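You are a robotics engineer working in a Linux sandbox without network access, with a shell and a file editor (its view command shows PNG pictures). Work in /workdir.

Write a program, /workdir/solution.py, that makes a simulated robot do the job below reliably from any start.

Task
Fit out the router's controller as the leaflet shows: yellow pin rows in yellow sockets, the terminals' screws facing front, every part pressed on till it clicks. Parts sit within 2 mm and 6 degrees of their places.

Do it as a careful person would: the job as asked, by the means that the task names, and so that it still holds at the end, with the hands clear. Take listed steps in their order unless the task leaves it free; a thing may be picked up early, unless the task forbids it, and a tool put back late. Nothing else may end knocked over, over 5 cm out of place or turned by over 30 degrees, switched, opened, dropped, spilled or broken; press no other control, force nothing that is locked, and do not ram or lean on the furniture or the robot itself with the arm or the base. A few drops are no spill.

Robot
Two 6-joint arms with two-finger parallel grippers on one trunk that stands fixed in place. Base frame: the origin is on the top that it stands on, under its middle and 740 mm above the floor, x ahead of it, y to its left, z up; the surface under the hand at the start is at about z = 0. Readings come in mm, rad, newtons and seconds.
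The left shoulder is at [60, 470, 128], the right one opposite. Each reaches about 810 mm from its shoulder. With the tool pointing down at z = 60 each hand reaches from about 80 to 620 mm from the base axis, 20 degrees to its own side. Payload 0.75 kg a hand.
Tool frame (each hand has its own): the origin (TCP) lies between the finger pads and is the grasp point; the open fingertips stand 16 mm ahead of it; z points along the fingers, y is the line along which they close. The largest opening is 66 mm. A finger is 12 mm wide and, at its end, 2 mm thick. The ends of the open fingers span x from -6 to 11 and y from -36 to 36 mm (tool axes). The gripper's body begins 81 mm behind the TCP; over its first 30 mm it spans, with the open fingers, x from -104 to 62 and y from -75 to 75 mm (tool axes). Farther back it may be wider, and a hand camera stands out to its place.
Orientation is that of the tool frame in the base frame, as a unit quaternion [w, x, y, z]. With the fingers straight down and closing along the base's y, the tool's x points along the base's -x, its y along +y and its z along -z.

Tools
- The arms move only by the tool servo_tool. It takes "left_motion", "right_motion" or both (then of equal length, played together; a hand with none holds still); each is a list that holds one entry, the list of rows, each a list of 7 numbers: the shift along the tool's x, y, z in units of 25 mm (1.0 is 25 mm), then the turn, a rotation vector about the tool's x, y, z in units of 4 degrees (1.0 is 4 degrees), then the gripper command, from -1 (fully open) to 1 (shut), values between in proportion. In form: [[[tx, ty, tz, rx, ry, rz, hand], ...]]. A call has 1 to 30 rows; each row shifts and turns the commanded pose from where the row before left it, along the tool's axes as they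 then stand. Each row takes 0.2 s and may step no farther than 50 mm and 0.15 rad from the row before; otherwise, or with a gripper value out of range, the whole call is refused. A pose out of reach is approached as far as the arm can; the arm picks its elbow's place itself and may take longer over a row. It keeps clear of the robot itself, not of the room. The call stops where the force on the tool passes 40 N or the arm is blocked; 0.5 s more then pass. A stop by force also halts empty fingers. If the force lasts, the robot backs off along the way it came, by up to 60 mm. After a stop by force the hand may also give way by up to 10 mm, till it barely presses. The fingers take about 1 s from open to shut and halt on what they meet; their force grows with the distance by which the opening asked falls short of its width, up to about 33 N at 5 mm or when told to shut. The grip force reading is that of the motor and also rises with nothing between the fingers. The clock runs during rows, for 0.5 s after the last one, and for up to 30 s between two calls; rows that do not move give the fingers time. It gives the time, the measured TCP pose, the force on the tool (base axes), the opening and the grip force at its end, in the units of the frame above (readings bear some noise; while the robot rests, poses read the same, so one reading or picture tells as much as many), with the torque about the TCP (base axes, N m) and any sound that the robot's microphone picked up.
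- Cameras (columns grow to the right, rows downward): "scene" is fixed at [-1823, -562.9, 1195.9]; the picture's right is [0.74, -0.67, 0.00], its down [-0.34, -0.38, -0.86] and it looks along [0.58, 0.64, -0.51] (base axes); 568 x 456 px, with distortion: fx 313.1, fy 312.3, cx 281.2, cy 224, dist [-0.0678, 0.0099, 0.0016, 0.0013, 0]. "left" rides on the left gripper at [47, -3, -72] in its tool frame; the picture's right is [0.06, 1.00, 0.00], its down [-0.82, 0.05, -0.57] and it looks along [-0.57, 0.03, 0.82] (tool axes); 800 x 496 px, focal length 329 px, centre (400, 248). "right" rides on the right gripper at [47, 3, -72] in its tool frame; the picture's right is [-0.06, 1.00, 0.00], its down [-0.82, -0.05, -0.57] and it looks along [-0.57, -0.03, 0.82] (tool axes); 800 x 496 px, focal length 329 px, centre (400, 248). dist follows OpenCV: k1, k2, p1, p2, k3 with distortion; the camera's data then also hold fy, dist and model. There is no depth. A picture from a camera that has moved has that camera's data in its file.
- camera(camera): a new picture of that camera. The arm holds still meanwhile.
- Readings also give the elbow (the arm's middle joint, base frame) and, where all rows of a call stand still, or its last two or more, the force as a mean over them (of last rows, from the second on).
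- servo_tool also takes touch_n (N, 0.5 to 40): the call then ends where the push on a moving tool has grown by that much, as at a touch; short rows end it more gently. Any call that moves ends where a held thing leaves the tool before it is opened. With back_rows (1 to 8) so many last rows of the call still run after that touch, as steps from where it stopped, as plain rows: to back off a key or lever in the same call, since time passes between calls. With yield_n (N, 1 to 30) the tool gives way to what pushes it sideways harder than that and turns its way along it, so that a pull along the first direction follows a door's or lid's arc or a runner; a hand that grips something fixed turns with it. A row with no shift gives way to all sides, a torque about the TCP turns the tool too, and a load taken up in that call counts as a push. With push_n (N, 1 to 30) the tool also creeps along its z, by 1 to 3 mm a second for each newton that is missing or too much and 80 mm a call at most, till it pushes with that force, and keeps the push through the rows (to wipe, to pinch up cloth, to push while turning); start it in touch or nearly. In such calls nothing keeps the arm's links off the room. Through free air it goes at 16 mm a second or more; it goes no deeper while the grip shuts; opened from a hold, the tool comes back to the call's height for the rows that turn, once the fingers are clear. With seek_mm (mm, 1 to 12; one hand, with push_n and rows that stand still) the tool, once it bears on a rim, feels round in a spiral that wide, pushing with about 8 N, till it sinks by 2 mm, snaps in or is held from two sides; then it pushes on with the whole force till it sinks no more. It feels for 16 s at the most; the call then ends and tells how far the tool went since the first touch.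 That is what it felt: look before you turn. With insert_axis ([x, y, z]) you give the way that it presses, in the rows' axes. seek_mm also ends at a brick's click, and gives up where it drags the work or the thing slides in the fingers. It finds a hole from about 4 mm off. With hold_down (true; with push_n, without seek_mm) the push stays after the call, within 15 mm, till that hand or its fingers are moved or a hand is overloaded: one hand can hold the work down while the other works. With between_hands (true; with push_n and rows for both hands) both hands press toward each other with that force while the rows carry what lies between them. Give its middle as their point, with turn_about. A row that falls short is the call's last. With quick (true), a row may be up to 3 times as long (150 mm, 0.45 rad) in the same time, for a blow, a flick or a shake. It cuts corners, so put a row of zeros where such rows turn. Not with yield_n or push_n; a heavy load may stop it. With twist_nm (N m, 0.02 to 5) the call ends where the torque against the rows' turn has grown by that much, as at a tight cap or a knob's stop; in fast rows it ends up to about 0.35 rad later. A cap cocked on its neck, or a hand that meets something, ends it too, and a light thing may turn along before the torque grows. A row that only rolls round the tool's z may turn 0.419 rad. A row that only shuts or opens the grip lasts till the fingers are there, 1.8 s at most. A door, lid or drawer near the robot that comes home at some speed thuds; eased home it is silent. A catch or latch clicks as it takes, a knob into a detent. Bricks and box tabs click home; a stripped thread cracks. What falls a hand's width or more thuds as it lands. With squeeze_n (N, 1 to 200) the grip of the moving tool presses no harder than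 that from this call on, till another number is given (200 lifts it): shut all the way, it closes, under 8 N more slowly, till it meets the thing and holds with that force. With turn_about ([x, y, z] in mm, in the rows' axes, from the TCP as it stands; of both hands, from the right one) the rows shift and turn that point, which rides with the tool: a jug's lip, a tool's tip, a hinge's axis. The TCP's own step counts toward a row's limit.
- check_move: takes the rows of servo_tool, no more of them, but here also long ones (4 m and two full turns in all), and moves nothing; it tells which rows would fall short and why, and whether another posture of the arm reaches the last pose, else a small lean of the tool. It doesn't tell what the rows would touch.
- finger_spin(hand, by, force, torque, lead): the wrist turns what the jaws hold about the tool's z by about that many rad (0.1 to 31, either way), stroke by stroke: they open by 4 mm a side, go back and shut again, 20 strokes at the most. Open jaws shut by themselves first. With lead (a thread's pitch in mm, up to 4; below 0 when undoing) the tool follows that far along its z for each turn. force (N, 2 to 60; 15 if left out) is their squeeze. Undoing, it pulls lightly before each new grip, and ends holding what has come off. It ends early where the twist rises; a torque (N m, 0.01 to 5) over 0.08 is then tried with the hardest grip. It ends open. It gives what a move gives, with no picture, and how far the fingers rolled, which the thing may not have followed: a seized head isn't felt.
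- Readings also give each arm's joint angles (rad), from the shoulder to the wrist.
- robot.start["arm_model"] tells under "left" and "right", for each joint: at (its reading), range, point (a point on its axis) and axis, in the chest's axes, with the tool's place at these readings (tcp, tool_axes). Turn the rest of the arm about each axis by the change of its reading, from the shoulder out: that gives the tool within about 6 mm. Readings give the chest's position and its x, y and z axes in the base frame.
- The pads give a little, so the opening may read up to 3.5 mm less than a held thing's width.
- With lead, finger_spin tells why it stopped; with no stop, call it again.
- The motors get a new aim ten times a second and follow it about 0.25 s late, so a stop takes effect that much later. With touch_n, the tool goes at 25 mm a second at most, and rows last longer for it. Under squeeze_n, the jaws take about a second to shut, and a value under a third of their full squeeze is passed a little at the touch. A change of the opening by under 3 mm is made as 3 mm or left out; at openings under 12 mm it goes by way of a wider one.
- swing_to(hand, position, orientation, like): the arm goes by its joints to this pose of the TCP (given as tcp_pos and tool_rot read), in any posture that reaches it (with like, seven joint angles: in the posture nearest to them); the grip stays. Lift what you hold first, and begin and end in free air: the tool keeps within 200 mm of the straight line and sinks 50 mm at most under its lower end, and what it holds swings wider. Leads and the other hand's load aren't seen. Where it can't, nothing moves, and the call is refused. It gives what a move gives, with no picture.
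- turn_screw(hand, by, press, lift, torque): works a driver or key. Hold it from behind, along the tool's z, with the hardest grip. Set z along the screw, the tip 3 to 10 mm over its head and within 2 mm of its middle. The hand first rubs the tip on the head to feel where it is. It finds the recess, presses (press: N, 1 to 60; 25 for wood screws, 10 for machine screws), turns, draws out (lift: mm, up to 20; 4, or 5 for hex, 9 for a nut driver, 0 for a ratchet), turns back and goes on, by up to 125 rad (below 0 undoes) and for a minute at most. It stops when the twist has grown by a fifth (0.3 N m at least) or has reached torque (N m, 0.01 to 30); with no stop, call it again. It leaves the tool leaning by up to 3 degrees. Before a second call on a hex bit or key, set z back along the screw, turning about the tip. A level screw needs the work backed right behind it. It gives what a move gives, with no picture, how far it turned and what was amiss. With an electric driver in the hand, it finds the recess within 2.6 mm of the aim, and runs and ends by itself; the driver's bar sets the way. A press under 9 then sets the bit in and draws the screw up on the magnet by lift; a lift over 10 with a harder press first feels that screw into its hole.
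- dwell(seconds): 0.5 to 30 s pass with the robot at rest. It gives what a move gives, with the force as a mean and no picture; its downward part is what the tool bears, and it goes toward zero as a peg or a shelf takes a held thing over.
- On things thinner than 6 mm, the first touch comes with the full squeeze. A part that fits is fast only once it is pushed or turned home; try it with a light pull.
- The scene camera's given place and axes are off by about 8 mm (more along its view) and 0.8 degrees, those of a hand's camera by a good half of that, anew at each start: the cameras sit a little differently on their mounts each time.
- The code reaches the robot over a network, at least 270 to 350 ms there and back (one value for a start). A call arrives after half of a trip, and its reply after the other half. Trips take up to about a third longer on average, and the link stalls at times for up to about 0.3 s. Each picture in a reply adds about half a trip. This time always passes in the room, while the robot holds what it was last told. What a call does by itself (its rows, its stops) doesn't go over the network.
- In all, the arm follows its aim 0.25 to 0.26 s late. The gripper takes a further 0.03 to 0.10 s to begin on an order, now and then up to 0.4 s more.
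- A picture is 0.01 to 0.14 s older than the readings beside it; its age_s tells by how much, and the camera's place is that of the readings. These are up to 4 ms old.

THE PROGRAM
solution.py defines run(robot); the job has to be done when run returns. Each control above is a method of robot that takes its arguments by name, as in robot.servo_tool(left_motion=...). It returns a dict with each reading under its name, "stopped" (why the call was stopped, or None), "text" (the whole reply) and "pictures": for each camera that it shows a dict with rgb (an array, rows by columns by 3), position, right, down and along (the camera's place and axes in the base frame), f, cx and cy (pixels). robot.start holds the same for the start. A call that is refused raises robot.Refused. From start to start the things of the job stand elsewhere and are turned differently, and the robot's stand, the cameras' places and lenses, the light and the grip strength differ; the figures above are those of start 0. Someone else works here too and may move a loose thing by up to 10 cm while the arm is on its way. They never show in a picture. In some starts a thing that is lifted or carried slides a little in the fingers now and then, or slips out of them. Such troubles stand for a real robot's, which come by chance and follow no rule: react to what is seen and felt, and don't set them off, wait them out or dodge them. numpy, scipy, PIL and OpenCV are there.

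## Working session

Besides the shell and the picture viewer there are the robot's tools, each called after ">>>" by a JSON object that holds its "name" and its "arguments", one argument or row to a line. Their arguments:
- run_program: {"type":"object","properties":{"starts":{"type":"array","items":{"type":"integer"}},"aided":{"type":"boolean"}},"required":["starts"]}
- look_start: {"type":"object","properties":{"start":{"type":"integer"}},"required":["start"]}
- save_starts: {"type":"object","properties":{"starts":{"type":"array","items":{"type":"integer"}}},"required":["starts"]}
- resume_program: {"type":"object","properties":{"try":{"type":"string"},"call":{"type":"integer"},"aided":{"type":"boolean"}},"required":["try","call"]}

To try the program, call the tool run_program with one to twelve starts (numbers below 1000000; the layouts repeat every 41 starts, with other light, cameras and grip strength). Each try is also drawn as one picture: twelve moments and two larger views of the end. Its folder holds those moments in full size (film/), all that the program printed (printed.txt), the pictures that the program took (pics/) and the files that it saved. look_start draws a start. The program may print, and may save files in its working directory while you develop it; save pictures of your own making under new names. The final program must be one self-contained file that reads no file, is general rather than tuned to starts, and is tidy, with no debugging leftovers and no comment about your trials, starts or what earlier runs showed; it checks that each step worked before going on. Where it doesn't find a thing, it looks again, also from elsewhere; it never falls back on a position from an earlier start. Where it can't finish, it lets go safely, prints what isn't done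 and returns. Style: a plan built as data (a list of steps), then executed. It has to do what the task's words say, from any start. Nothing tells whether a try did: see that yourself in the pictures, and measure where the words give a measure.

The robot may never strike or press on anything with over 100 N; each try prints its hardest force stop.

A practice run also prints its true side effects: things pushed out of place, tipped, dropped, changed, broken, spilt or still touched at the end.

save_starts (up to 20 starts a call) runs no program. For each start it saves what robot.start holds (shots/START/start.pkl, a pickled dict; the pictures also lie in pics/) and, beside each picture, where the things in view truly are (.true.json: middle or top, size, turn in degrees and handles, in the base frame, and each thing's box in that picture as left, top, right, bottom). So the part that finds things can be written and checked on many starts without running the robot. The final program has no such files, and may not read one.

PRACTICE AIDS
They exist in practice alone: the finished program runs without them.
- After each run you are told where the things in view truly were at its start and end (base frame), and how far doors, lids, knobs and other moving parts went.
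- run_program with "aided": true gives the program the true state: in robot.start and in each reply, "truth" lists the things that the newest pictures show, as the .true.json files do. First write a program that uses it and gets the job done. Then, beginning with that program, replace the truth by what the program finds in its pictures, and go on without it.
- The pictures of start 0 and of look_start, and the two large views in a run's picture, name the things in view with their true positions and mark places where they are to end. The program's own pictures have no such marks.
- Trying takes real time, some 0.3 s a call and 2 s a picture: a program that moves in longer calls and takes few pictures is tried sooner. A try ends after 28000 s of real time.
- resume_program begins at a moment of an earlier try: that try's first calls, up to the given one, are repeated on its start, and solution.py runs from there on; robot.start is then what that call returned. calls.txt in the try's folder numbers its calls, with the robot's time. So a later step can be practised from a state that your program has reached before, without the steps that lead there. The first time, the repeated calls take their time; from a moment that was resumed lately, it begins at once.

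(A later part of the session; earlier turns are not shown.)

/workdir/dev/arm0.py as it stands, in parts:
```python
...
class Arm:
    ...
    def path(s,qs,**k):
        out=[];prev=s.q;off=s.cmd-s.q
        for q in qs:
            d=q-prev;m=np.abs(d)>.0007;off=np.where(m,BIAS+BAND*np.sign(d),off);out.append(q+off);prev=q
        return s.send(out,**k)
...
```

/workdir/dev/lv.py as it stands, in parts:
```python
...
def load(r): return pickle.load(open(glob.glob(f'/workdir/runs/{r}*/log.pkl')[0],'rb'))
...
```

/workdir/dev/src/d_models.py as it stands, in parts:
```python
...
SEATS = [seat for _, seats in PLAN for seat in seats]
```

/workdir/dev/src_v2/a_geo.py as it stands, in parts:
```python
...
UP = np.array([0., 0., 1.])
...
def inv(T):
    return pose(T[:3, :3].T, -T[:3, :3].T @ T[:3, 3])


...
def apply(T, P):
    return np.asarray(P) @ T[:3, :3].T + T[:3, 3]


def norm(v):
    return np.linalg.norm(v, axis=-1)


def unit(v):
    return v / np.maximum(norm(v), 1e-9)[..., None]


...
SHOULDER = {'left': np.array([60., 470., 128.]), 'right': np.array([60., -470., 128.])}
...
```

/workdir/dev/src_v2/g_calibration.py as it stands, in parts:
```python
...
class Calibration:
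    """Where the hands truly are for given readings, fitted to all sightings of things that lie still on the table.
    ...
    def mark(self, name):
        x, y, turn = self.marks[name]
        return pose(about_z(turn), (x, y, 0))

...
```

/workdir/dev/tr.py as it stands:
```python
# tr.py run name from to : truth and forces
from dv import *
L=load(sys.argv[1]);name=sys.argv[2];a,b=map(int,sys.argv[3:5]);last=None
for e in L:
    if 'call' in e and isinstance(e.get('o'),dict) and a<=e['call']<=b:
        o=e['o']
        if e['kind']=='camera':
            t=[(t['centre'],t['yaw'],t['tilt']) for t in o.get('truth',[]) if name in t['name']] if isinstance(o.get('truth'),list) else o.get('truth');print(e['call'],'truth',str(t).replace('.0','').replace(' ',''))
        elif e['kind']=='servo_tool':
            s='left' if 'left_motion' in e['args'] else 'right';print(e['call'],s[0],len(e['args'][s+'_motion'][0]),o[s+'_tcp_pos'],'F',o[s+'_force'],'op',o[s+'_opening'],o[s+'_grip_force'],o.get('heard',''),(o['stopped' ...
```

View /tmp/v/o.png

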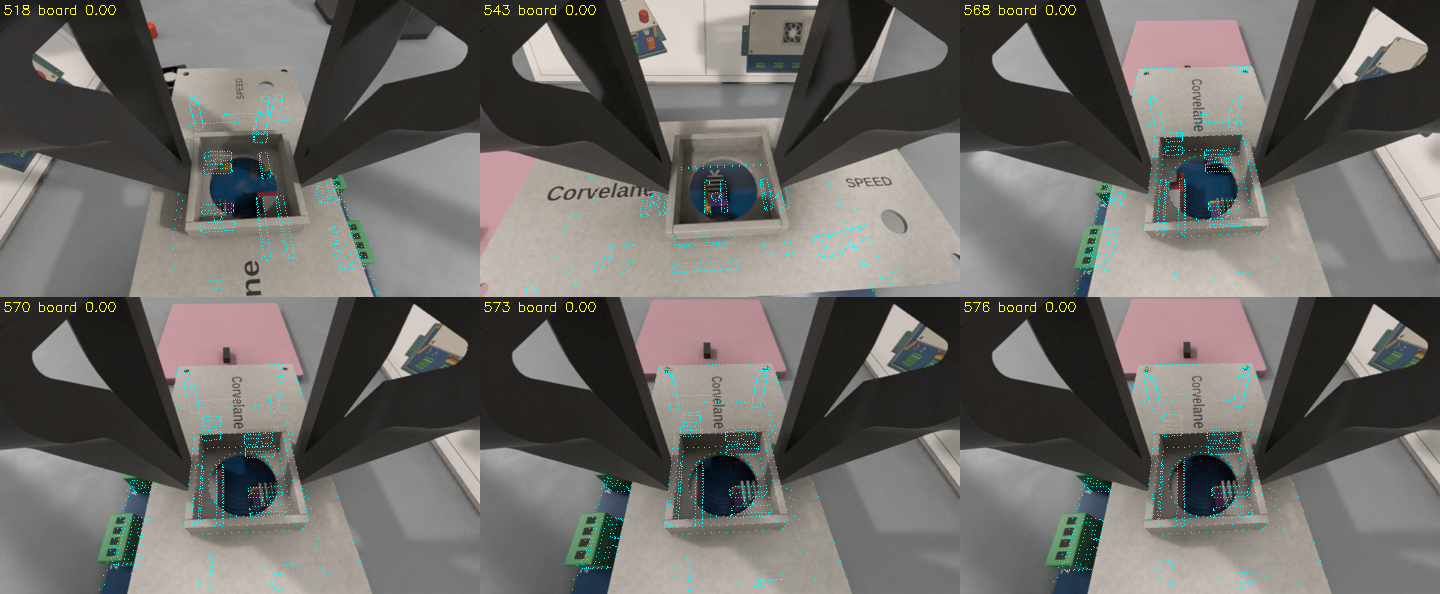

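```bash
cd /workdir/dev; export OMP_NUM_THREADS=1 OPENBLAS_NUM_THREADS=1; cat dv.py | head -40; python3 - <<'E'
import pickle
L=pickle.load(open('/workdir/runs/018_start0/log.pkl','rb'))
last={}
for e in L:
    o=e.get('o')
    if isinstance(o,dict) and isinstance(o.get('truth'),list):
        for t in o['truth']: last[t['name']]=(e.get('call'),t)
for k,(c,t) in last.items(): print(c,{a:b for a,b in t.items() if a not in('box','size','boxes')})
E
```

```text
import sys,pickle,glob,time
for f in sorted(glob.glob('/workdir/dev/src/[a-w]_*.py')): exec(compile(open(f).read(),f,'exec'))
from lv import load,rgb,tile
np.set_printoptions(precision=2,suppress=True,linewidth=200)
def qR(q): return Rotation.from_quat([q[1],q[2],q[3],q[0]]).as_matrix()
def tcp(o,side): return pose(qR(o[side+'_tool_rot']),o[side+'_tcp_pos'])
def d6(T): return np.r_[T[:3,3],np.degrees(rotvec(T))]
def pic(e): return e['pic'] if 'pic' in e else list(e['o']['pictures'].values())[0]
def bgr(im,g=1): return (255*np.clip(im[:,:,::-1]/255,0,1)**g).astype(np.uint8)
NOB=Solids([])
def draw(im,items,camera,sc=4,pad=10,blockers=NOB,g=.8,txt='',crop=True):
    E=[visible_edges(sh,T,camera,blockers,clear=.4)[1] for sh,T in items];uv=np.concatenate(E)
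    if crop:
        sh,T=items[0];p=project(apply(inv(camera)@T,sh.points));c=(p.min(0)+p.max(0))/2;r=np.ptp(p,axis=0).max()/2+pad if crop is True else crop
        if sc is None: sc=130/r
        x0,y0=c-r;n=int(2*r*sc);o=cv2.warpAffine(bgr(im,g),np.array([[sc,0,-x0*sc],[0,sc,-y0*sc]]),(n,n),flags=cv2.INTER_CUBIC)
    else: x0=y0=0;o=cv2.warpAffine(bgr(im,g),np.array([[sc,0,0.],[0,sc,0]]),(int(800*sc),int(496*sc)),flags=cv2.INTER_LINEAR)
    for u,v in (uv-[x0,y0])*sc: cv2.circle(o,(int(round(u)),int(round(v))),0 if sc<2.5 else 1,(255,255,0),-1)
    cv2.putText(o,txt,(3,14),0,.45,(0,255,255),1);return o
def out(name,ims,cols): cv2.imwrite(f'/tmp/v/{name}.png',tile(ims,cols))
def session(run):
    "shots of a log, with mounts from the fingers"
    L=load(run);S=[];mounts={}
    for side in ('left','right'):
        P=[(i,e) for i,e in enumerate(L) if e['kind']=='camera' and e['side']==side]
        I=[rgb(e)[::-1,::-1] for i,e in P[:5]];g=table_grey(I);M=inv(tcp(P[0][1]['last'],side))@camera_pose(pic(P[0][1]))
        M=NOMINAL[side]
        im=cv2.GaussianBlur((np.max(I,0)*128./g).astype(np.float32),(0,0),.6);m,C,q=fit_fingers(im,M,P[0][1]['last'][side+'_opening']);mounts[side]=(m,C)
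        for i,e in P:
            s=Shot(side,inverse(side,camera_pose(pic(e))@inv(M)),e['last'][side+'_opening'],rgb(e)[::-1,::-1]);s.develop(g);s.place(forward(side,s.q),m);s.i=i;s.e=e;s.grey=g;S.append(s)
    return S,mounts
NOMINAL={'right':pose(square_up(np.array([[.0598,.8166,-.5741],[-.9982,.0489,-.0345],[0,.5751,.8181]])),(47.3,2.8,-71.9)),'left':pose(square_up(np.array([[-.0579,.8157,-.5756],[-.9983,-.0476,.0331],[0,.5765,.8171]])),(47.3,-3.0,-71.4))}
def DEBUG(*a,**k): pass
def raw_shots(run,tags=None):
    L=load(run);S=[];sc=Scene()
    for side in ('left','right'):
        P=[(i,e) for i,e in enumerate(L) if e['kind']=='camera' and e['side']==side]
        I=[rgb(e)[::-1,::-1] for i,e in P[:5]];g=table_grey(I);M=NOMINAL[side]
        im=cv2.GaussianBlur((np.max(I,0)*128./g).astype(np.float32),(0,0),.6);m,C,q=fit_fingers(im,M,P[0][1]['last'][side+'_opening']);sc.mounts[side]=m
        for i,e in P:
616 {'name': 'stepper driver', 'centre': [251.0, -96.0, 23.0], 'yaw': -89.0, 'tilt': 0, 'foot_top_z': [12.0, 34.0]}
616 {'name': 'cover', 'centre': [233.0, -50.0, 50.0], 'yaw': -90.0, 'tilt': 0, 'foot_top_z': [42.0, 57.0]}
616 {'name': 'fan', 'centre': [233.0, -50.0, 59.0], 'yaw': 91.0, 'tilt': 0, 'foot_top_z': [45.0, 73.0]}
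616 {'name': 'controller leaflet', 'centre': [488.0, -112.0, 133.0], 'yaw': -101.0, 'tilt': 0, 'foot_top_z': [0.0, 265.0]}
616 {'name': 'fuse', 'centre': [212.0, -91.0, 22.0], 'yaw': -88.0, 'tilt': 1, 'foot_top_z': [12.0, 31.0]}
616 {'name': 'motor terminal', 'centre': [167.0, -26.0, 22.0], 'yaw': -90.0, 'tilt': 0, 'foot_top_z': [11.0, 33.0]}
591 {'name': 'processor module', 'centre': [212.0, -42.0, 20.0], 'yaw': -90.0, 'tilt': 1, 'foot_top_z': [12.0, 28.0]}
574 {'name': 'relay', 'centre': [212.0, 16.0, 24.0], 'yaw': 91.0, 'tilt': 2, 'foot_top_z': [12.0, 36.0]}
616 {'name': 'power terminal', 'centre': [167.0, -116.0, 22.0], 'yaw': -89.0, 'tilt': 0, 'foot_top_z': [11.0, 33.0]}
616 {'name': 'speed knob', 'centre': [212.0, -124.0, 55.0], 'yaw': 50.0, 'tilt': 0, 'foot_top_z': [46.0, 64.0]}
531 {'name': 'stop pin', 'centre': [230.0, -608.0, 26.0], 'yaw': -90.0, 'tilt': 0, 'foot_top_z': [8.0, 44.0]}
331 {'name': 'heel post', 'centre': [285.0, -630.0, 31.0], 'yaw': -90.0, 'tilt': 0, 'foot_top_z': [10.0, 52.0]}
537 {'name': 'rest button', 'centre': [175.0, -608.0, 21.0], 'yaw': -90.0, 'tilt': 0, 'foot_top_z': [10.0, 32.0]}
```

```bash
cd /workdir/dev; export OMP_NUM_THREADS=1 OPENBLAS_NUM_THREADS=1; cat > chk.py <<'E'
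# chk.py RUN : last truth of every seat (aided logs), relative to the surveyed board shifted by the mean miss
from dv import *
import os
for d in sorted(glob.glob(f'/workdir/runs/{sys.argv[1]}*')):
    L=pickle.load(open(d+'/log.pkl','rb'));S=[e for e in L if e['kind']=='debug' and e['tag']=='surveyed']
    if not S: continue
    c=Calibration();c.marks=S[0]['marks'];B=c.mark('board');last={}
    for e in L:
        o=e.get('o')
        if isinstance(o,dict) and isinstance(o.get('truth'),list):
            for t in o['truth']:
                p=apply(inv(B),np.array(t['centre']))
                for i,s in enumerate(SEATS):
                    if s.kind.name in t['name'] and norm(p[:2]-s.T[:2,3])<9 and p[2]<70: last[i]=(p[:2]-s.T[:2,3],t)
    m=np.median([v[0] for v in last.values()],0) if last else 0;yaw=np.degrees(np.arctan2(B[1,0],B[0,0]))
    print(os.path.basename(d),np.round(m,1),' '.join(f"{SEATS[i].kind.name[:3]}:"+(f"{norm(last[i][0]-m):.0f}/{(last[i][1]['yaw']+90-yaw+180)%360-180:.0f}/{last[i][1]['tilt']}/{last[i][1]['foot_top_z'][1]:.0f}" if i in last else '??') for i in range(len(SEATS))))
E
python3 chk.py 018; python3 ov.py 018_start0 c390 588 590 594 599 602 616 565; ls ../runs/018_start0/pics | head -14
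```

```text
018_start0 [-5.2 -0.5] dri:1/-0/0/34 dri:1/-1/1/34 dri:1/-0/0/34 mod:0/-1/1/28 rel:2/180/2/36 fus:1/1/1/31 mot:2/-1/0/33 mot:1/-1/0/33 mot:1/-0/0/33 pow:2/-0/0/33 cov:0/-1/0/57 fan:0/180/0/73 kno:2/139/0/64
018_start3 [-4.3 -2. ] dri:0/1/2/35 dri:0/1/0/34 dri:0/-0/1/33 mod:1/-0/1/28 rel:0/180/1/36 fus:1/180/2/32 mot:0/-0/0/33 mot:0/-0/0/33 mot:0/-0/0/33 pow:0/-0/0/33 cov:0/-0/0/57 fan:0/-90/0/73 kno:0/47/0/64
018_start5 [-7.1 -3. ] dri:0/-0/0/34 dri:0/-0/0/34 dri:0/-0/0/34 mod:0/-0/8/32 rel:0/180/0/35 fus:0/-179/2/32 mot:0/-0/0/33 mot:0/-0/0/33 mot:0/-0/0/33 pow:0/-0/0/33 cov:0/-0/0/57 fan:0/91/0/73 kno:0/-20/0/64
000_left.json
000_left.png
000_right.json
000_right.png
000_scene.json
000_scene.png
007_left.json
007_left.png
010_left.json
010_left.png
012_left.json
012_left.png
015_left.json
015_left.png
```

View /tmp/v/o.png

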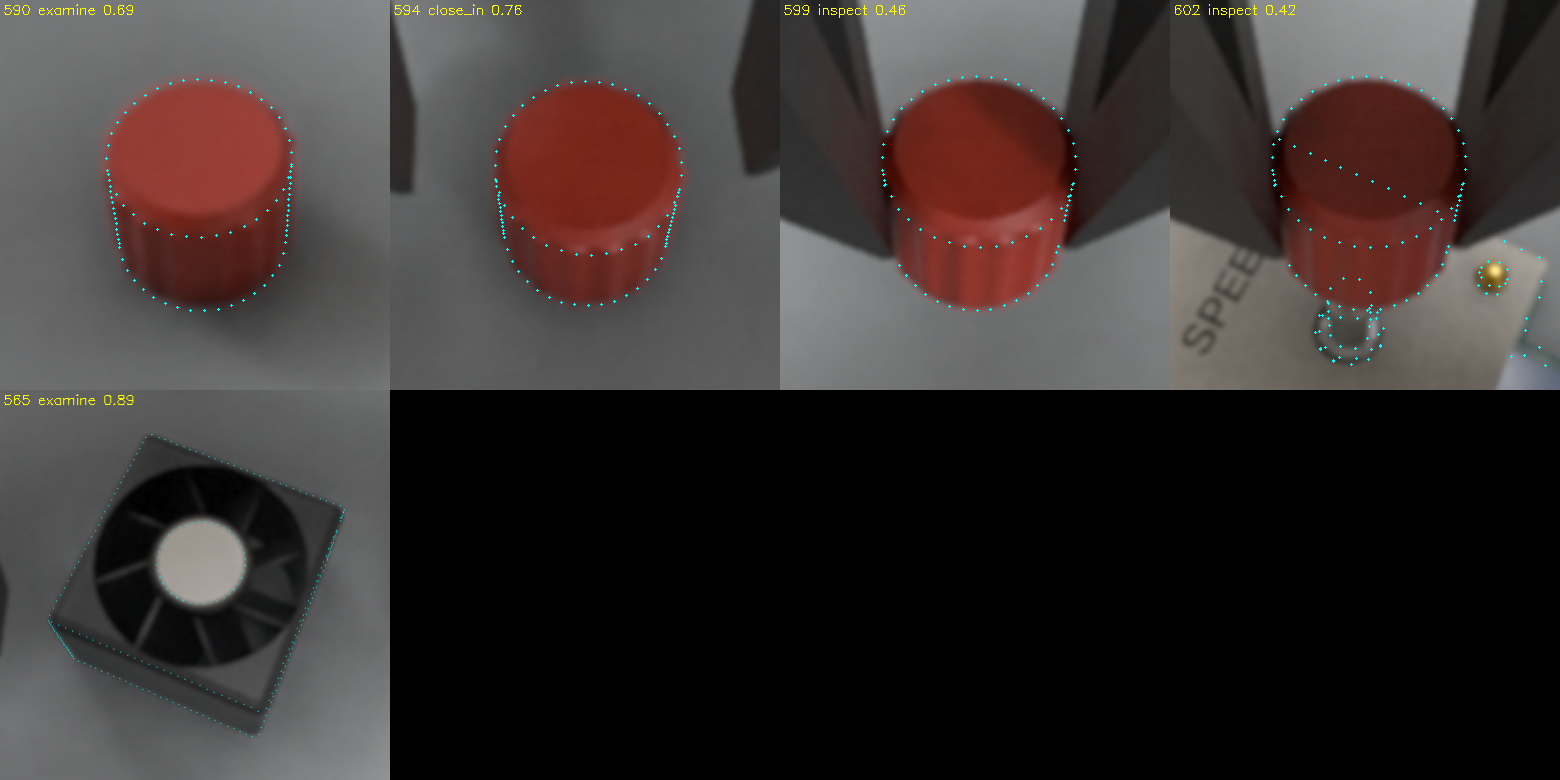

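```bash
cd /workdir/dev; export OMP_NUM_THREADS=1 OPENBLAS_NUM_THREADS=1; python3 sm.py 018_start5 160 186; python3 tr.py 018_start5 module 168 186; python3 tr.py 018_start5 module 187 640 | grep truth | awk '$3!="[]"' | awk '{if($3!=l)print; l=$3}'; python3 ov.py 018_start5 c390 176 179 184 185 186
```

```text
160 examine module t0.86 s1.00 [0.6,-3.6,2.4,4.2,-0.7,-0.1]
160 PICK module right cost 0.53 at [439,-104,8] tilt 1.63 width 18.0 opening 32.0 lean 1.63
162 close_in module t0.84 s1.00 [-0.2,0.4,-2.2,1.6,1.8,-0.7]
164 close_in module t0.82 s1.00 [0.3,0.3,-0.1,-0.3,-0.4,-0.1]
166 gripped opening 17.2 width 18.0 miss [-0.39,-0,-0.56]
168 inspect module t0.68 s0.96 px 0.12 gain 1.0 [0,0.1,0.2,0.2,0,-0]
168 SEAT module right cost 0.02 y 8.0 opening 32.2 tool [0.1,3,20.6,127.2,-127.2,-0.4]
171 inspect module t0.67 s0.96 px 0.72 gain 1.0099999904632568 [-0,0,-0,0,0,-0]
171 gauge [1.37,1.45,28.26] worst 2.02 tilt 0.01
173 inspect module t0.64 s0.96 px 1.01 gain 1.0 [-0,0,-0,0,0,0]
173 gauge [0.86,-0.7,14.37] worst 1.11 tilt 0.22
176 inspect module t0.69 s0.96 px 0.66 gain 1.0099999904632568 [-0,0,-0,0,0,0]
176 gauge [-0.12,-0.46,6.02] worst 0.51 tilt 0.16
177 pressed force 15 clicks 0 z 38.43
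178 pressed force 23 clicks 0 z 37.01
179 pressed force 30 clicks 1 z 35.34
183 check module t0.76 s1.00 [-0.2,-1.4,3.6,-2.1,-0.6,-0]
183 gauge [-0.12,-1.68,3.63] worst 1.7 tilt 1.52
183 SEATED clicked True miss 1.7 height 3.63 t0.7599999904632568
Fitted: processor module.
185 examine relay t0.54 s1.00 [0.4,-1.2,-1.6,-27.2,-177.5,1]
168 truth [([431,-106,47],-72,0)]
169 r 9 [318.3, -93.6, 103.3] F [1.3, 1.0, -0.6] op 17.2 30.8  
170 r 8 [318.4, -92.0, 59.7] F [5.0, 7.8, 0.5] op 17.2 31.2  
171 truth [([313,-90,48],-90,2)]
172 r 8 [317.7, -93.9, 45.8] F [0.7, 0.3, -0.3] op 17.2 30.6  
173 truth [([313,-92,34],-90,2)]
174 r 7 [318.0, -93.7, 40.9] F [1.8, 3.2, 0.2] op 17.2 30.9  
175 r 8 [317.0, -93.9, 37.6] F [-0.6, -0.2, 7.4] op 17.2 31.0  
176 truth [([312,-92,25],-90,2)]
177 r 7 [316.9, -94.1, 36.6] F [1.0, 1.9, 9.3] op 17.2 31.1  
178 r 7 [317.0, -94.4, 35.2] F [1.7, 0.2, 16.9] op 17.2 30.6  
179 r 7 [316.9, -94.8, 33.5] F [8.2, 9.5, 29.7] op 17.2 31.0 snap 
180 r 7 [316.7, -94.5, 33.3] F [-3.3, -5.2, -2.6] op 17.2 31.0  
181 r 1 [317.9, -95.1, 33.3] F [-2.1, -1.0, 0.2] op 32.0 0.0  
182 r 10 [317.5, -95.1, 71.0] F [-4.0, -3.8, -3.2] op 32.0 0.1  
183 truth [([312,-92,21],-90,2)]
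184 r 9 [242.9, -39.2, 64.8] F [-1.4, -1.1, -2.2] op 66.0 0.1  
185 truth []
186 r 17 [207.6, -24.1, 68.4] F [0.6, -0.6, -0.7] op 66.0 0.1  
187 truth [([312,-92,21],-90,2)]
277 truth [([312,-92,21],-90,8)]
```

View /tmp/v/o.png

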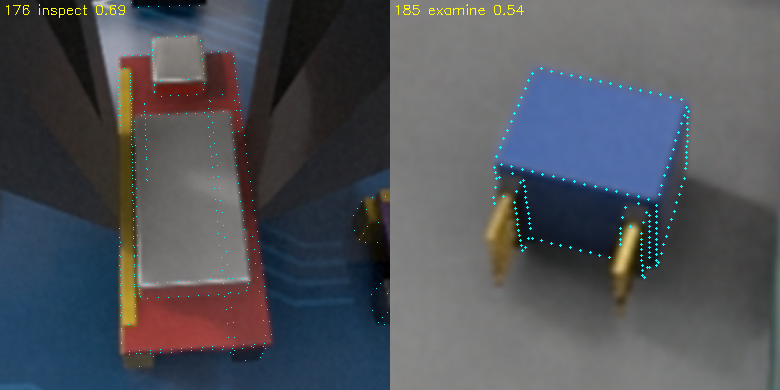

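```bash
cd /workdir/dev; export OMP_NUM_THREADS=1 OPENBLAS_NUM_THREADS=1; python3 sm.py 018_start5 241 345; python3 tr.py 018_start5 fuse 262 283; python3 ov.py 018_start5 c312 249 250 252 262 264 267 269 272 277 279
```

```text
241 examine fuse t0.88 s1.00 [-0.2,-1.3,-0.8,-1.3,-1,0.2]
241 PICK fuse right cost 2.22 at [316,-276,2] tilt 85.7 width 19.0 opening 33.0 lean 4.35
244 close_in fuse t0.85 s1.00 [-0.5,0.3,0.4,-0.1,-1.4,0.4]
246 close_in fuse t0.95 s1.00 [0.2,-0.1,-0.4,0,0.8,-0.1]
248 gripped opening 17.8 width 19.0 miss [0.48,-1.06,0.06]
250 inspect fuse t0.89 s0.92 px 0.23 gain 0.9800000190734863 [-0.6,-0,-0.2,0.2,1,0.1]
250 PASS fuse left cost 1.66 width 4.7 opening 18.7
252 inspect fuse t0.70 s0.92 px 0.88 gain 1.0700000524520874 [-0,-0,-0,-0,0,0]
254 close_in fuse t0.74 s1.00 [-0.9,1,-1.3,4.3,-1.5,-2.4]
256 close_in fuse t0.55 s1.00 [-0.2,-0.8,-0.3,-0.6,0.2,0.9]
258 close_in fuse t0.69 s1.00 [-0.4,0.7,-0.1,0.1,1,-0]
260 gripped opening 4.3 width 4.7 miss [-0.39,0.11,-0.49]
264 inspect fuse t0.38 s0.79 px 5.45 gain 1.1200000047683716 [-0.4,0.5,-0.9,0.3,1.4,0.7]
264 SEAT fuse left cost 0.62 y -41.0 opening 19.3 tool [-0.5,3.6,30.2,108.6,110.1,-30.9]
266 inspect fuse t0.27 s0.79 px 1.61 gain 1.159999966621399 [-0,0,-0,0,0,0]
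266 gauge [-1.78,1.09,27.84] worst 2.09 tilt 0.13
268 inspect fuse t0.29 s0.79 px 1.99 gain 1.2100000381469727 [-0,0,-0,0,-0,0]
268 gauge [-0.17,1.35,12.91] worst 1.36 tilt 0.09
271 inspect fuse t0.70 s0.79 px 2.39 gain 1.2599999904632568 [-0.3,-0.2,0.1,-0.2,-1.8,0.3]
271 gauge [-0.29,-0.45,4.72] worst 0.54 tilt 0.48
272 pressed force 15 clicks 0 z 47.97
273 pressed force 23 clicks 0 z 45.84
274 pressed force 30 clicks 0 z 32.32
275 pressed force 35 clicks 0 z 31.31
277 inspect fuse t0.00 s0.79 px 0.0 gain -103.98999786376953 [0,0,0,0,0,0]
Trying again: the fuse is not in the hand as expected.
280 inspect fuse t0.27 s0.81 px 71.76 gain 981.760009765625 [-13.7,0.4,-5.4,0,-30.5,-1.2]
280 PUT fuse left place [180,0,0,0,0,61]
288 examine fuse t0.75 s1.00 [-11.2,6.4,3.8,114.7,-58.6,-125.5]
288 PICK fuse left cost 0.84 at [169,6,13] tilt 91.49 width 4.7 opening 18.7 lean 13.63
290 close_in fuse t0.74 s1.00 [-1.1,0.1,-0.5,-0.2,0.4,0.7]
292 close_in fuse t0.00 s1.00 [0,0,0,0,0,0]
Trying again: the fuse is not as expected.
295 examine fuse t0.61 s1.00 [-0.9,0.4,-1.5,158.7,-83.1,3.5]
297 examine fuse t0.81 s1.00 [-1.2,-1.2,-3.2,0.7,-0.6,0.4]
297 PICK fuse left cost 0.84 at [168,5,9] tilt 91.38 width 4.7 opening 18.7 lean 13.74
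299 close_in fuse t0.63 s1.00 [-1.3,2,-1.1,0.4,0.4,0.9]
301 close_in fuse t0.00 s1.00 [0,0,0,0,0,0]
Trying again: the fuse is not as expected.
304 examine fuse t0.73 s1.00 [-1.3,0.6,3,-0.5,0.5,-0.7]
304 PICK fuse left cost 0.85 at [169,7,13] tilt 90.75 width 4.7 opening 18.7 lean 14.26
306 close_in fuse t0.82 s1.00 [1.9,0.2,0.4,0.7,0.3,1.7]
308 close_in fuse t0.42 s1.00 [0.4,0.2,-0.5,-0.7,0.8,0.4]
310 gripped opening 3.0 width 4.7 miss [0.69,-0.21,-0.65]
312 inspect fuse t0.06 s0.65 px 4.73 gain 1.340000033378601 [-0.1,0.1,-1.1,-0.3,1.6,0.2]
Trying again: the fuse is not in the hand as expected.
314 inspect fuse t0.05 s0.66 px 4.36 gain 0.9700000286102295 [0,0,0,0,0,0]
While backing off,the fuse is not in the hand as expected.
314 PASS fuse right cost 0.57 width 4.7 opening 18.7
317 inspect fuse t0.18 s0.66 px 2.22 gain 1.1100000143051147 [0,0,-0,0,0,0]
319 close_in fuse t0.77 s1.00 [-1.2,-0.7,-8.9,-0.7,-1.8,0.7]
321 close_in fuse t0.83 s1.00 [0.6,-0,-0.3,0.2,0,-0.5]
323 close_in fuse t0.77 s1.00 [0.7,-0.1,-0.2,0.4,-0.6,-0.3]
325 gripped opening 4.3 width 4.7 miss [-0.45,-1.15,-0.08]
329 inspect fuse t0.67 s0.82 px 0.4 gain 0.9900000095367432 [0.1,0.2,0.3,0.4,-1,0.6]
329 SEAT fuse right cost 0.01 y -41.0 opening 19.3 tool [-0.2,-10.4,23.2,-126.3,-127.7,-1.6]
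331 inspect fuse t0.57 s0.82 px 8.45 gain 1.0199999809265137 [-0,0,-0,0,0,0]
331 gauge [-1.35,1.49,28.6] worst 2.02 tilt 0.04
333 inspect fuse t0.49 s0.82 px 8.8 gain 1.090000033378601 [0,0,0,-0,-0,0]
333 gauge [-0.92,1.77,14.52] worst 2.0 tilt 0.07
336 inspect fuse t0.52 s0.80 px 7.93 gain 1.0800000429153442 [-0,0,-0,0,0,0]
336 gauge [1.89,2.09,11.3] worst 2.84 tilt 0.21
339 inspect fuse t0.52 s0.82 px 8.64 gain 1.090000033378601 [0,0,0,0,-0,0]
339 gauge [0.88,1.68,10.45] worst 1.91 tilt 0.19
342 inspect fuse t0.59 s0.85 px 8.65 gain 1.25 [1.3,0.1,1.2,-0,-1.1,-0.6]
342 gauge [0.28,2.33,6.7] worst 2.37 tilt 0.13
262 r 11 [270.4, -130.5, 174.8] F [-2.6, -0.9, -1.3] op 28.1 0.1  
263 r 16 [274.5, -398.9, 270.5] F [1.5, 0.9, 0.5] op 28.1 0.0  
264 truth [([209,-93,157],-112,27)]
265 l 11 [312.0, -134.2, 69.7] F [-2.6, 4.7, 0.2] op 4.3 30.8  
266 truth [([310,-139,50],-89,4)]
267 l 8 [313.4, -134.4, 54.9] F [6.7, -13.4, 0.7] op 4.3 30.8  
268 truth [([312,-139,35],-89,4)]
269 l 7 [314.2, -134.5, 51.3] F [-2.5, 5.6, 0.6] op 4.3 30.6  
270 l 8 [313.5, -135.4, 46.6] F [-2.6, 4.5, 2.5] op 4.3 30.9  
271 truth [([312,-140,27],-89,2)]
272 l 7 [312.6, -130.3, 46.5] F [4.8, -10.8, 11.5] op 4.3 31.4  
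273 l 7 [312.2, -125.2, 44.4] F [-2.3, 4.1, 17.3] op 4.3 31.1  
274 l 7 [313.6, -117.5, 30.9] F [11.4, -23.0, 19.1] op 4.3 30.9  
275 l 7 [313.2, -117.2, 29.9] F [9.6, -25.9, 24.9] op 4.3 31.3  
276 l 7 [313.3, -117.6, 29.9] F [6.3, -13.4, 4.0] op 4.3 31.2  stopped in row 4 (left hand): the force on the tool passed its limit at 52 N (the readings
277 truth [([311,-127,26],-27,90)]
278 l 1 [313.3, -117.7, 30.0] F [6.5, -11.1, 2.6] op 4.3 30.9  
279 l 9 [313.0, -117.5, 53.4] F [-5.0, 6.7, -0.2] op 4.3 30.7  
280 truth [([311,-127,50],-66,90)]
282 l 8 [313.5, -117.7, 98.1] F [6.3, -9.7, 2.5] op 4.3 31.7  
283 l 15 [169.7, 4.0, 61.0] F [0.2, 0.7, 0.0] op 4.3 31.5  
```

View /tmp/v/o.png

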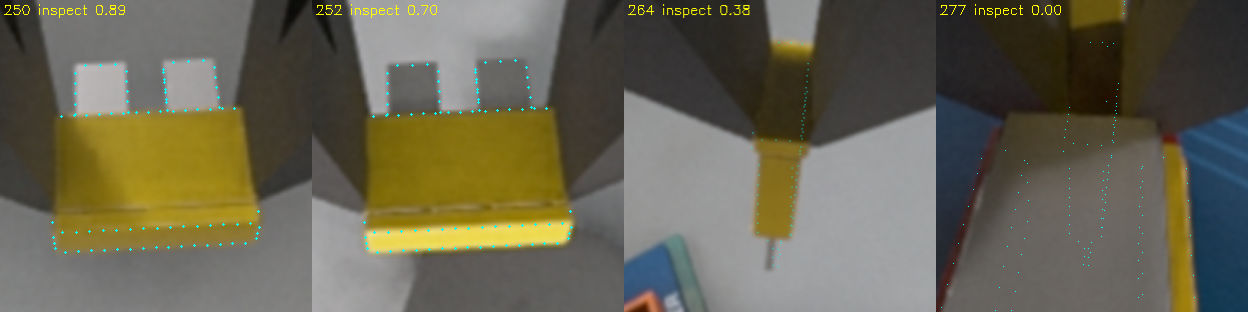

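```bash
cd /workdir/dev; export OMP_NUM_THREADS=1 OPENBLAS_NUM_THREADS=1; cat > t64.py <<'E'
# press steps: radial / tangential / vertical shift since touch-down, and forces
from dv import *
import os
for d in sorted(glob.glob(f'/workdir/runs/{sys.argv[1]}*')):
    L=pickle.load(open(d+'/log.pkl','rb'));name='';prev=None;row=None;moves=[]
    for e in L:
        if e['kind']=='servo_tool':
            s='left' if 'left_motion' in e['args'] else 'right';moves.append((s,np.array(e['o'][s+'_tcp_pos']),np.array(e['o'][s+'_force']),e['call']))
        if e['kind']!='debug': continue
        if e['tag'] in('SEAT','TAMP'): name=e['name'][:5]+e['tag'][0].lower()
        if e['tag']=='pressed':
            s,p,F,c=moves[-1]
            if row is None: p0=moves[-2][1];r=unit((p0-SHOULDER[s])*[1,1,0]);A=np.array([r,np.cross(UP,r),UP]);row=f"{d[-1]} {c} {name} {s[0]} R{norm((p0-SHOULDER[s])[:2]):.0f}"
            x=A@(p-p0);f=A@F;row+=f" |{x[0]:.1f} {x[1]:.1f} {x[2]:.1f} F{f[0]:.0f},{f[2]:.0f}"+'*'*e['clicks']
        elif row and e['tag']!='follow': print(row);row=None
E
python3 t64.py 018
```

```text
0 80 drives r R491 |-0.2 -0.3 -3.4 F3,6 |-0.5 -0.3 -6.9 F14,18*
0 119 drives r R453 |-0.1 0.2 -0.7 F1,11 |-0.4 0.1 -2.9 F3,17 |-0.5 0.2 -7.5 F13,27*
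0 159 drives r R412 |0.0 -0.1 -0.8 F3,12 |-0.2 -0.0 -5.8 F5,11*
0 186 moduls l R542 |-0.2 0.1 -0.5 F-1,14 |-0.6 0.1 -5.7 F-10,15*
0 243 relays r R503 |-0.0 -0.3 -2.7 F3,8 |-0.0 -0.3 -2.9 F1,19 |-0.1 -0.4 -3.2 F10,30 |-0.5 -0.2 -4.7 F4,31
0 254 relays r R501 |0.0 0.0 -0.4 F6,13 |-0.6 0.1 -4.9 F15,19*
0 299 fuses l R591 |-0.0 -0.1 -0.2 F23,13 |-0.6 -0.3 -0.1 F3,17 |-1.0 -0.3 0.1 F8,23 |-1.7 0.3 -2.1 F12,29
0 310 fuses l R590 |-0.5 0.2 -1.6 F11,7 |-0.6 0.4 -1.9 F16,21
0 324 fuset r R397 |-0.9 0.5 -0.3 F-2,11 |-2.2 -0.2 -3.1 F6,16*
0 364 motors r R405 |-0.3 -0.1 -3.9 F-1,4 |-0.5 -0.1 -5.8 F7,21*
0 406 motors r R448 |0.0 -0.1 -0.1 F3,15 |-0.1 -0.2 -0.2 F6,26 |-0.6 -0.2 -0.9 F-1,26 |-1.5 0.0 -2.3 F10,35
0 417 motors r R449 |0.0 0.0 0.0 F-3,18 |-0.1 -0.1 -0.2 F-5,25 |-0.3 -0.1 -0.4 F6,39
0 427 motors r R449 |0.0 0.0 -0.1 F-13,14 |-0.2 -0.1 -0.3 F-6,24 |-0.2 -0.1 -0.4 F8,36
0 437 motors r R447 |0.5 -0.2 -1.0 F-7,18 |0.4 -0.3 -1.1 F6,28 |0.3 -0.3 -1.2 F-5,30
0 452 motort l R517 |-0.1 0.0 -0.4 F9,14 |-0.4 0.1 -1.4 F7,20*
0 476 motors l R475 |-0.2 -0.5 -2.4 F6,6 |-0.1 -0.1 -4.2 F10,21*
0 520 powers r R361 |0.1 0.1 -2.7 F4,13 |-0.2 0.3 -3.7 F0,18*
0 558 covers r R446 |-0.1 -0.3 -1.7 F-2,10 |0.1 -0.4 -2.7 F11,21*
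0 581 fans r R446 |0.7 0.1 -2.9 F-3,4 |1.0 0.4 -7.2 F-1,13 |0.9 0.3 -11.3 F10,23*
0 608 knobs r R366 |-0.2 -0.3 -2.1 F6,6 |0.1 -0.4 -5.7 F10,12 |-0.1 -0.6 -9.8 F13,18 |-0.4 -1.3 -12.4 F14,26*
3 64 drives r R524 |-0.1 0.2 -3.1 F15,13 |-0.4 0.3 -6.9 F14,20*
3 111 drives r R487 |-0.2 -0.2 -1.4 F7,11 |-0.2 -0.3 -3.3 F4,18 |-0.1 -0.5 -7.0 F11,19*
3 153 drives r R565 |-0.4 0.1 -1.9 F19,14 |-1.2 0.2 -5.2 F6,16*
3 181 moduls l R506 |-0.3 0.3 -1.9 F10,14 |-0.4 0.1 -2.5 F3,19 |-0.5 0.0 -2.5 F8,29
3 195 modult l R504 |-1.5 0.9 -0.8 F-5,9 |-1.2 0.8 -2.6 F-2,15*
3 249 relays r R569 |-0.0 0.1 -0.1 F8,7 |-0.3 1.0 -1.6 F4,13 |-1.2 0.6 -5.7 F7,18*
3 292 fuses r R475 |-0.0 0.1 -0.3 F4,14 |-2.6 -0.6 -3.2 F5,18 |-2.9 -0.9 -6.9 F12,27 |-3.2 -0.8 -8.9 F0,27*
3 321 motors l R434 |-0.3 -0.3 -1.5 F4,9 |-0.1 -0.2 -2.8 F10,21*
3 346 motors l R474 |0.1 -0.0 -3.4 F0,9 |0.4 0.2 -4.6 F7,21*
3 376 motors l R517 |-0.7 0.1 -5.1 F-7,4 |-0.2 0.3 -6.4 F3,21*
3 405 powers l R559 |0.2 -0.4 -4.2 F7,8 |0.2 -0.4 -5.6 F9,21*
3 430 covers r R521 |0.0 0.4 -1.3 F-1,9 |0.0 0.4 -1.5 F11,23 |0.1 0.2 -2.6 F6,24*
3 459 fans r R519 |0.2 -1.0 -2.8 F7,8 |0.4 -0.7 -11.3 F14,13*
3 482 knobs r R440 |0.0 -0.1 -3.1 F11,6 |0.2 0.0 -6.7 F14,16 |0.2 0.0 -10.9 F8,20*
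5 65 drives r R508 |-0.2 -0.1 -1.3 F7,9 |-0.7 0.5 -6.0 F7,16*
5 108 drives r R471 |-0.1 0.2 -0.6 F5,8 |-0.5 0.3 -2.6 F4,16 |-0.5 -0.2 -6.5 F12,24*
5 151 drives r R436 |-0.4 0.3 -1.2 F9,11 |-0.3 -0.1 -1.7 F10,18 |-0.1 -0.1 -6.6 F13,17*
5 177 moduls r R456 |-0.2 -0.0 -1.0 F2,9 |-0.4 -0.3 -2.4 F1,17 |-0.8 -0.4 -4.1 F12,30*
5 232 relays r R500 |-0.3 0.5 -1.4 F12,14 |-0.5 0.1 -2.6 F9,16 |-0.5 0.1 -6.7 F17,25*
5 272 fuses l R656 |-5.1 1.1 -0.1 F12,12 |-9.9 2.7 -2.2 F-5,17 |-16.5 7.0 -15.7 F26,19 |-16.9 6.8 -16.7 F28,25
5 375 motors l R544 |-0.1 0.0 -0.1 F8,13 |-0.3 0.0 -0.1 F4,23 |-0.6 -0.1 -0.4 F9,29
5 385 motors l R543 |-0.1 -0.2 -2.4 F3,17*
5 411 motors l R581 |0.0 0.0 -0.2 F13,9 |-1.0 -0.7 -5.4 F18,14 |-0.6 -0.5 -6.5 F27,26*
5 446 motors r R399 |-0.2 -0.0 0.1 F5,6 |-0.3 0.2 0.1 F13,17 |-0.4 0.3 0.0 F17,23 |-0.3 0.5 -0.3 F16,27 |-0.8 0.5 -0.7 F21,33
5 461 motort r R405 |-0.2 0.1 -0.1 F2,12 |-0.4 0.2 -1.2 F7,20*
5 500 powers r R369 |-0.4 0.4 -3.8 F3,5 |-0.3 0.3 -5.8 F6,20*
5 577 covers r R461 |-0.1 -0.2 -0.7 F6,13 |-0.3 -0.3 -0.9 F4,20 |-0.2 -0.4 -2.0 F11,29*
5 602 fans r R455 |-0.7 -0.6 -2.5 F8,8 |-0.6 -0.7 -7.1 F6,13 |-0.8 -1.0 -11.1 F11,25*
5 633 knobs r R386 |-0.9 -0.0 -3.3 F2,5 |-0.5 0.1 -7.7 F9,13 |-0.8 -0.3 -12.0 F7,20*
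```

```bash
cd /workdir/dev; export OMP_NUM_THREADS=1 OPENBLAS_NUM_THREADS=1; python3 sm.py 018_start0 395 457 | grep -v pressed; python3 tr.py 018_start0 'motor' 395 457 | grep truth | sed 's/(\[167,[0-9]*,22\],-9[0-9],0),//' ; python3 sm.py 018_start5 431 466 | grep -v pressed;  python3 tr.py 018_start5 'motor' 431 466 | grep truth
```

```text
395 inspect motor t0.77 s0.88 px 4.38 gain 1.1100000143051147 [-0.4,0.2,0.3,-0.5,-0.6,0.3]
395 SEAT motor right cost 0.0 y 24.0 opening 26.2 tool [0.1,3.2,26.7,-127.6,127,-1]
397 inspect motor t0.69 s0.88 px 2.69 gain 1.0700000524520874 [-0,-0,-0,-0,0,-0]
397 gauge [1.58,-1.62,30.25] worst 2.39 tilt 0.07
399 inspect motor t0.63 s0.88 px 2.66 gain 1.0700000524520874 [-0,-0,-0,-0,0,-0]
399 gauge [1.17,-0.49,17.66] worst 1.29 tilt 0.13
402 board edges 0.48 [-0.2,-0.5,1.5,-0.9,0.7,0.4]
402 inspect motor t0.69 s0.88 px 2.02 gain 1.0299999713897705 [-0,-0,-0,-0,0,0]
402 gauge [0.61,0.86,8.38] worst 1.15 tilt 0.56
405 inspect motor t0.73 s0.88 px 2.58 gain 1.0199999809265137 [-0,-0,-0,-0,0,0]
405 gauge [0.37,-0.05,10.08] worst 0.39 tilt 0.04
411 inspect motor t0.92 s0.86 px 14.23 gain 1.9800000190734863 [-1.4,0.1,-3.3,0.2,-8.8,0.3]
411 gauge [-0.53,-0.16,8.52] worst 0.8 tilt 3.28
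413 inspect motor t0.94 s0.86 px 2.29 gain 1.0099999904632568 [0,-0,-0,-0,-0,0]
413 gauge [0.57,-1.79,13.63] worst 1.95 tilt 0.21
416 inspect motor t0.91 s0.86 px 3.15 gain 1.0199999809265137 [0,-0,0,-0.1,-0,0]
416 gauge [0.16,0.37,9.06] worst 0.41 tilt 0.04
421 inspect motor t0.92 s0.86 px 2.74 gain 1.0099999904632568 [0,-0,0,-0.1,-0,0]
421 gauge [0.13,-0.32,9.15] worst 0.36 tilt 0.35
423 inspect motor t0.92 s0.86 px 3.26 gain 1.0399999618530273 [0,-0,0,-0.1,-0,-0]
423 gauge [0.24,0.46,12] worst 0.54 tilt 0.09
426 inspect motor t0.92 s0.86 px 3.19 gain 1.0299999713897705 [0,-0,0,-0.1,-0,0]
426 gauge [0.39,0.71,9.1] worst 0.87 tilt 0.01
431 inspect motor t0.91 s0.86 px 3.23 gain 1.0199999809265137 [0,-0,0,-0.1,-0,0]
431 gauge [0.32,0.56,9.12] worst 0.7 tilt 0.28
433 inspect motor t0.90 s0.86 px 3.14 gain 1.0299999713897705 [0,-0,0,-0.1,-0,-0]
433 gauge [0.39,-0.6,14.22] worst 0.73 tilt 0.08
436 inspect motor t0.94 s0.86 px 2.35 gain 1.0 [0,-0,0,-0.1,-0,-0]
436 gauge [-0.27,-1.72,3.37] worst 1.78 tilt 0.05
441 inspect motor t0.73 s0.85 px 1.86 gain 1.1100000143051147 [-0,-0,-0,-0.1,0.1,-0]
441 gauge [-0.14,-1.33,3.25] worst 1.34 tilt 0.16
443 TAMP motor left cost 0.0
447 close_in motor t0.74 s1.00 [-0.4,-1.1,-3.3,-0.4,1,-0.6]
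449 close_in motor t0.64 s0.72 [0.1,-0.4,-0.4,1.1,0.3,0.4]
457 check motor t0.85 s1.00 [-0.9,0.2,-2.7,-0.8,-0.6,-0.9]
457 gauge [-1.08,-0.66,3.67] worst 1.4 tilt 0.66
457 SEATED clicked True miss 1.4 height 3.67 t0.8500000238418579
395 truth [([214,90,162],-61,25),([275,127,21],-53,0)]
397 truth [([167,-70,22],-89,0),([169,-26,49],-90,3)]
399 truth [([167,-70,22],-89,0),([168,-25,37],-90,3)]
402 truth [([167,-70,22],-89,0),([168,-24,30],-90,3)]
405 truth [([167,-70,22],-89,0),([168,-24,30],-90,3)]
411 truth [([167,-70,22],-89,0),([167,-26,29],-89,13)]
413 truth [([167,-70,22],-89,0),([168,-26,34],-90,3)]
416 truth [([167,-70,22],-89,0),([168,-24,29],-90,4)]
421 truth [([167,-70,22],-89,0),([167,-25,30],-90,5)]
423 truth [([167,-70,22],-89,0),([168,-24,32],-90,4)]
426 truth [([167,-70,22],-89,0),([168,-24,29],-90,4)]
431 truth [([167,-70,22],-89,0),([168,-24,30],-90,5)]
433 truth [([167,-70,22],-89,0),([168,-25,35],-90,4)]
436 truth [([167,-70,22],-89,0),([167,-26,24],-90,4)]
441 truth [([167,-70,22],-89,0),([167,-26,24],-90,2)]
447 truth [([167,-70,22],-89,0),([167,-26,23],-90,0)]
449 truth [([167,-70,22],-89,0),([167,-26,23],-90,0)]
457 truth [([167,-70,22],-89,0),([167,-26,22],-90,0)]
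431 inspect motor t0.82 s0.90 px 0.99 gain 0.9900000095367432 [-0.4,0,-0.4,-0.1,0.7,0.5]
431 SEAT motor right cost 0.13 y -20.0 opening 26.2 tool [0,-3.9,29.9,-118.9,-120,-15.3]
434 inspect motor t0.80 s0.90 px 2.06 gain 1.0 [-0,0,-0,0,0,-0]
434 gauge [-1.57,2.4,29.23] worst 2.91 tilt 0.03
436 inspect motor t0.77 s0.90 px 3.34 gain 1.0099999904632568 [-0,0,-0,0,0,-0]
436 gauge [-1.61,-0.03,14.57] worst 1.62 tilt 0.08
439 inspect motor t0.81 s0.90 px 0.75 gain 1.0199999809265137 [-0,-0,-0,-0,0,0]
439 gauge [-0.31,1.54,6.59] worst 1.58 tilt 0.05
442 inspect motor t0.79 s0.90 px 0.45 gain 1.0099999904632568 [-0,-0,-0,-0,0,-0]
442 gauge [0.2,1.03,8.35] worst 1.1 tilt 0.14
445 inspect motor t0.75 s0.90 px 0.56 gain 1.0299999713897705 [-0,-0,-0,0,0,-0]
445 gauge [0.14,-0.04,9.63] worst 0.2 tilt 0.17
452 inspect motor t0.81 s0.90 px 1.22 gain 1.0199999809265137 [0,-0,0,-0,-0.1,-0]
452 gauge [0.15,1.49,2.82] worst 1.5 tilt 0.35
454 TAMP motor right cost 0.0
456 close_in motor t0.89 s1.00 [0.7,1.2,-1.9,-0.8,-0.6,-0.1]
458 close_in motor t0.93 s0.91 [0.1,-0,0.2,-0.5,-0.4,-0.2]
466 check motor t0.92 s1.00 [-0.8,0.6,-1.2,-0.5,0.3,0.3]
466 gauge [-0.65,0.28,2.79] worst 0.79 tilt 0.36
466 SEATED clicked True miss 0.79 height 2.79 t0.9200000166893005
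Fitted: motors.
431 truth [([267,-32,22],-90,0),([267,-76,22],-90,0),([271,109,60],-90,0)]
434 truth [([267,-32,22],-90,0),([267,-76,22],-90,0),([265,-119,49],-90,3)]
436 truth [([267,-32,22],-90,0),([267,-76,22],-90,0),([265,-121,34],-90,3)]
439 truth [([267,-32,22],-90,0),([267,-76,22],-90,0),([267,-120,26],-90,3)]
442 truth [([267,-32,22],-90,0),([267,-76,22],-90,0),([267,-120,28],-90,3)]
445 truth [([267,-32,22],-90,0),([267,-76,22],-90,0),([267,-121,29],-90,3)]
452 truth [([267,-32,22],-90,0),([267,-76,22],-90,0),([267,-120,23],-90,3)]
456 truth [([267,-32,22],-90,0),([267,-76,22],-90,0),([267,-120,23],-90,0)]
458 truth [([267,-32,22],-90,0),([267,-76,22],-90,0),([267,-120,23],-90,0)]
466 truth [([267,-32,22],-90,0),([267,-76,22],-90,0),([267,-120,22],-90,0)]
```

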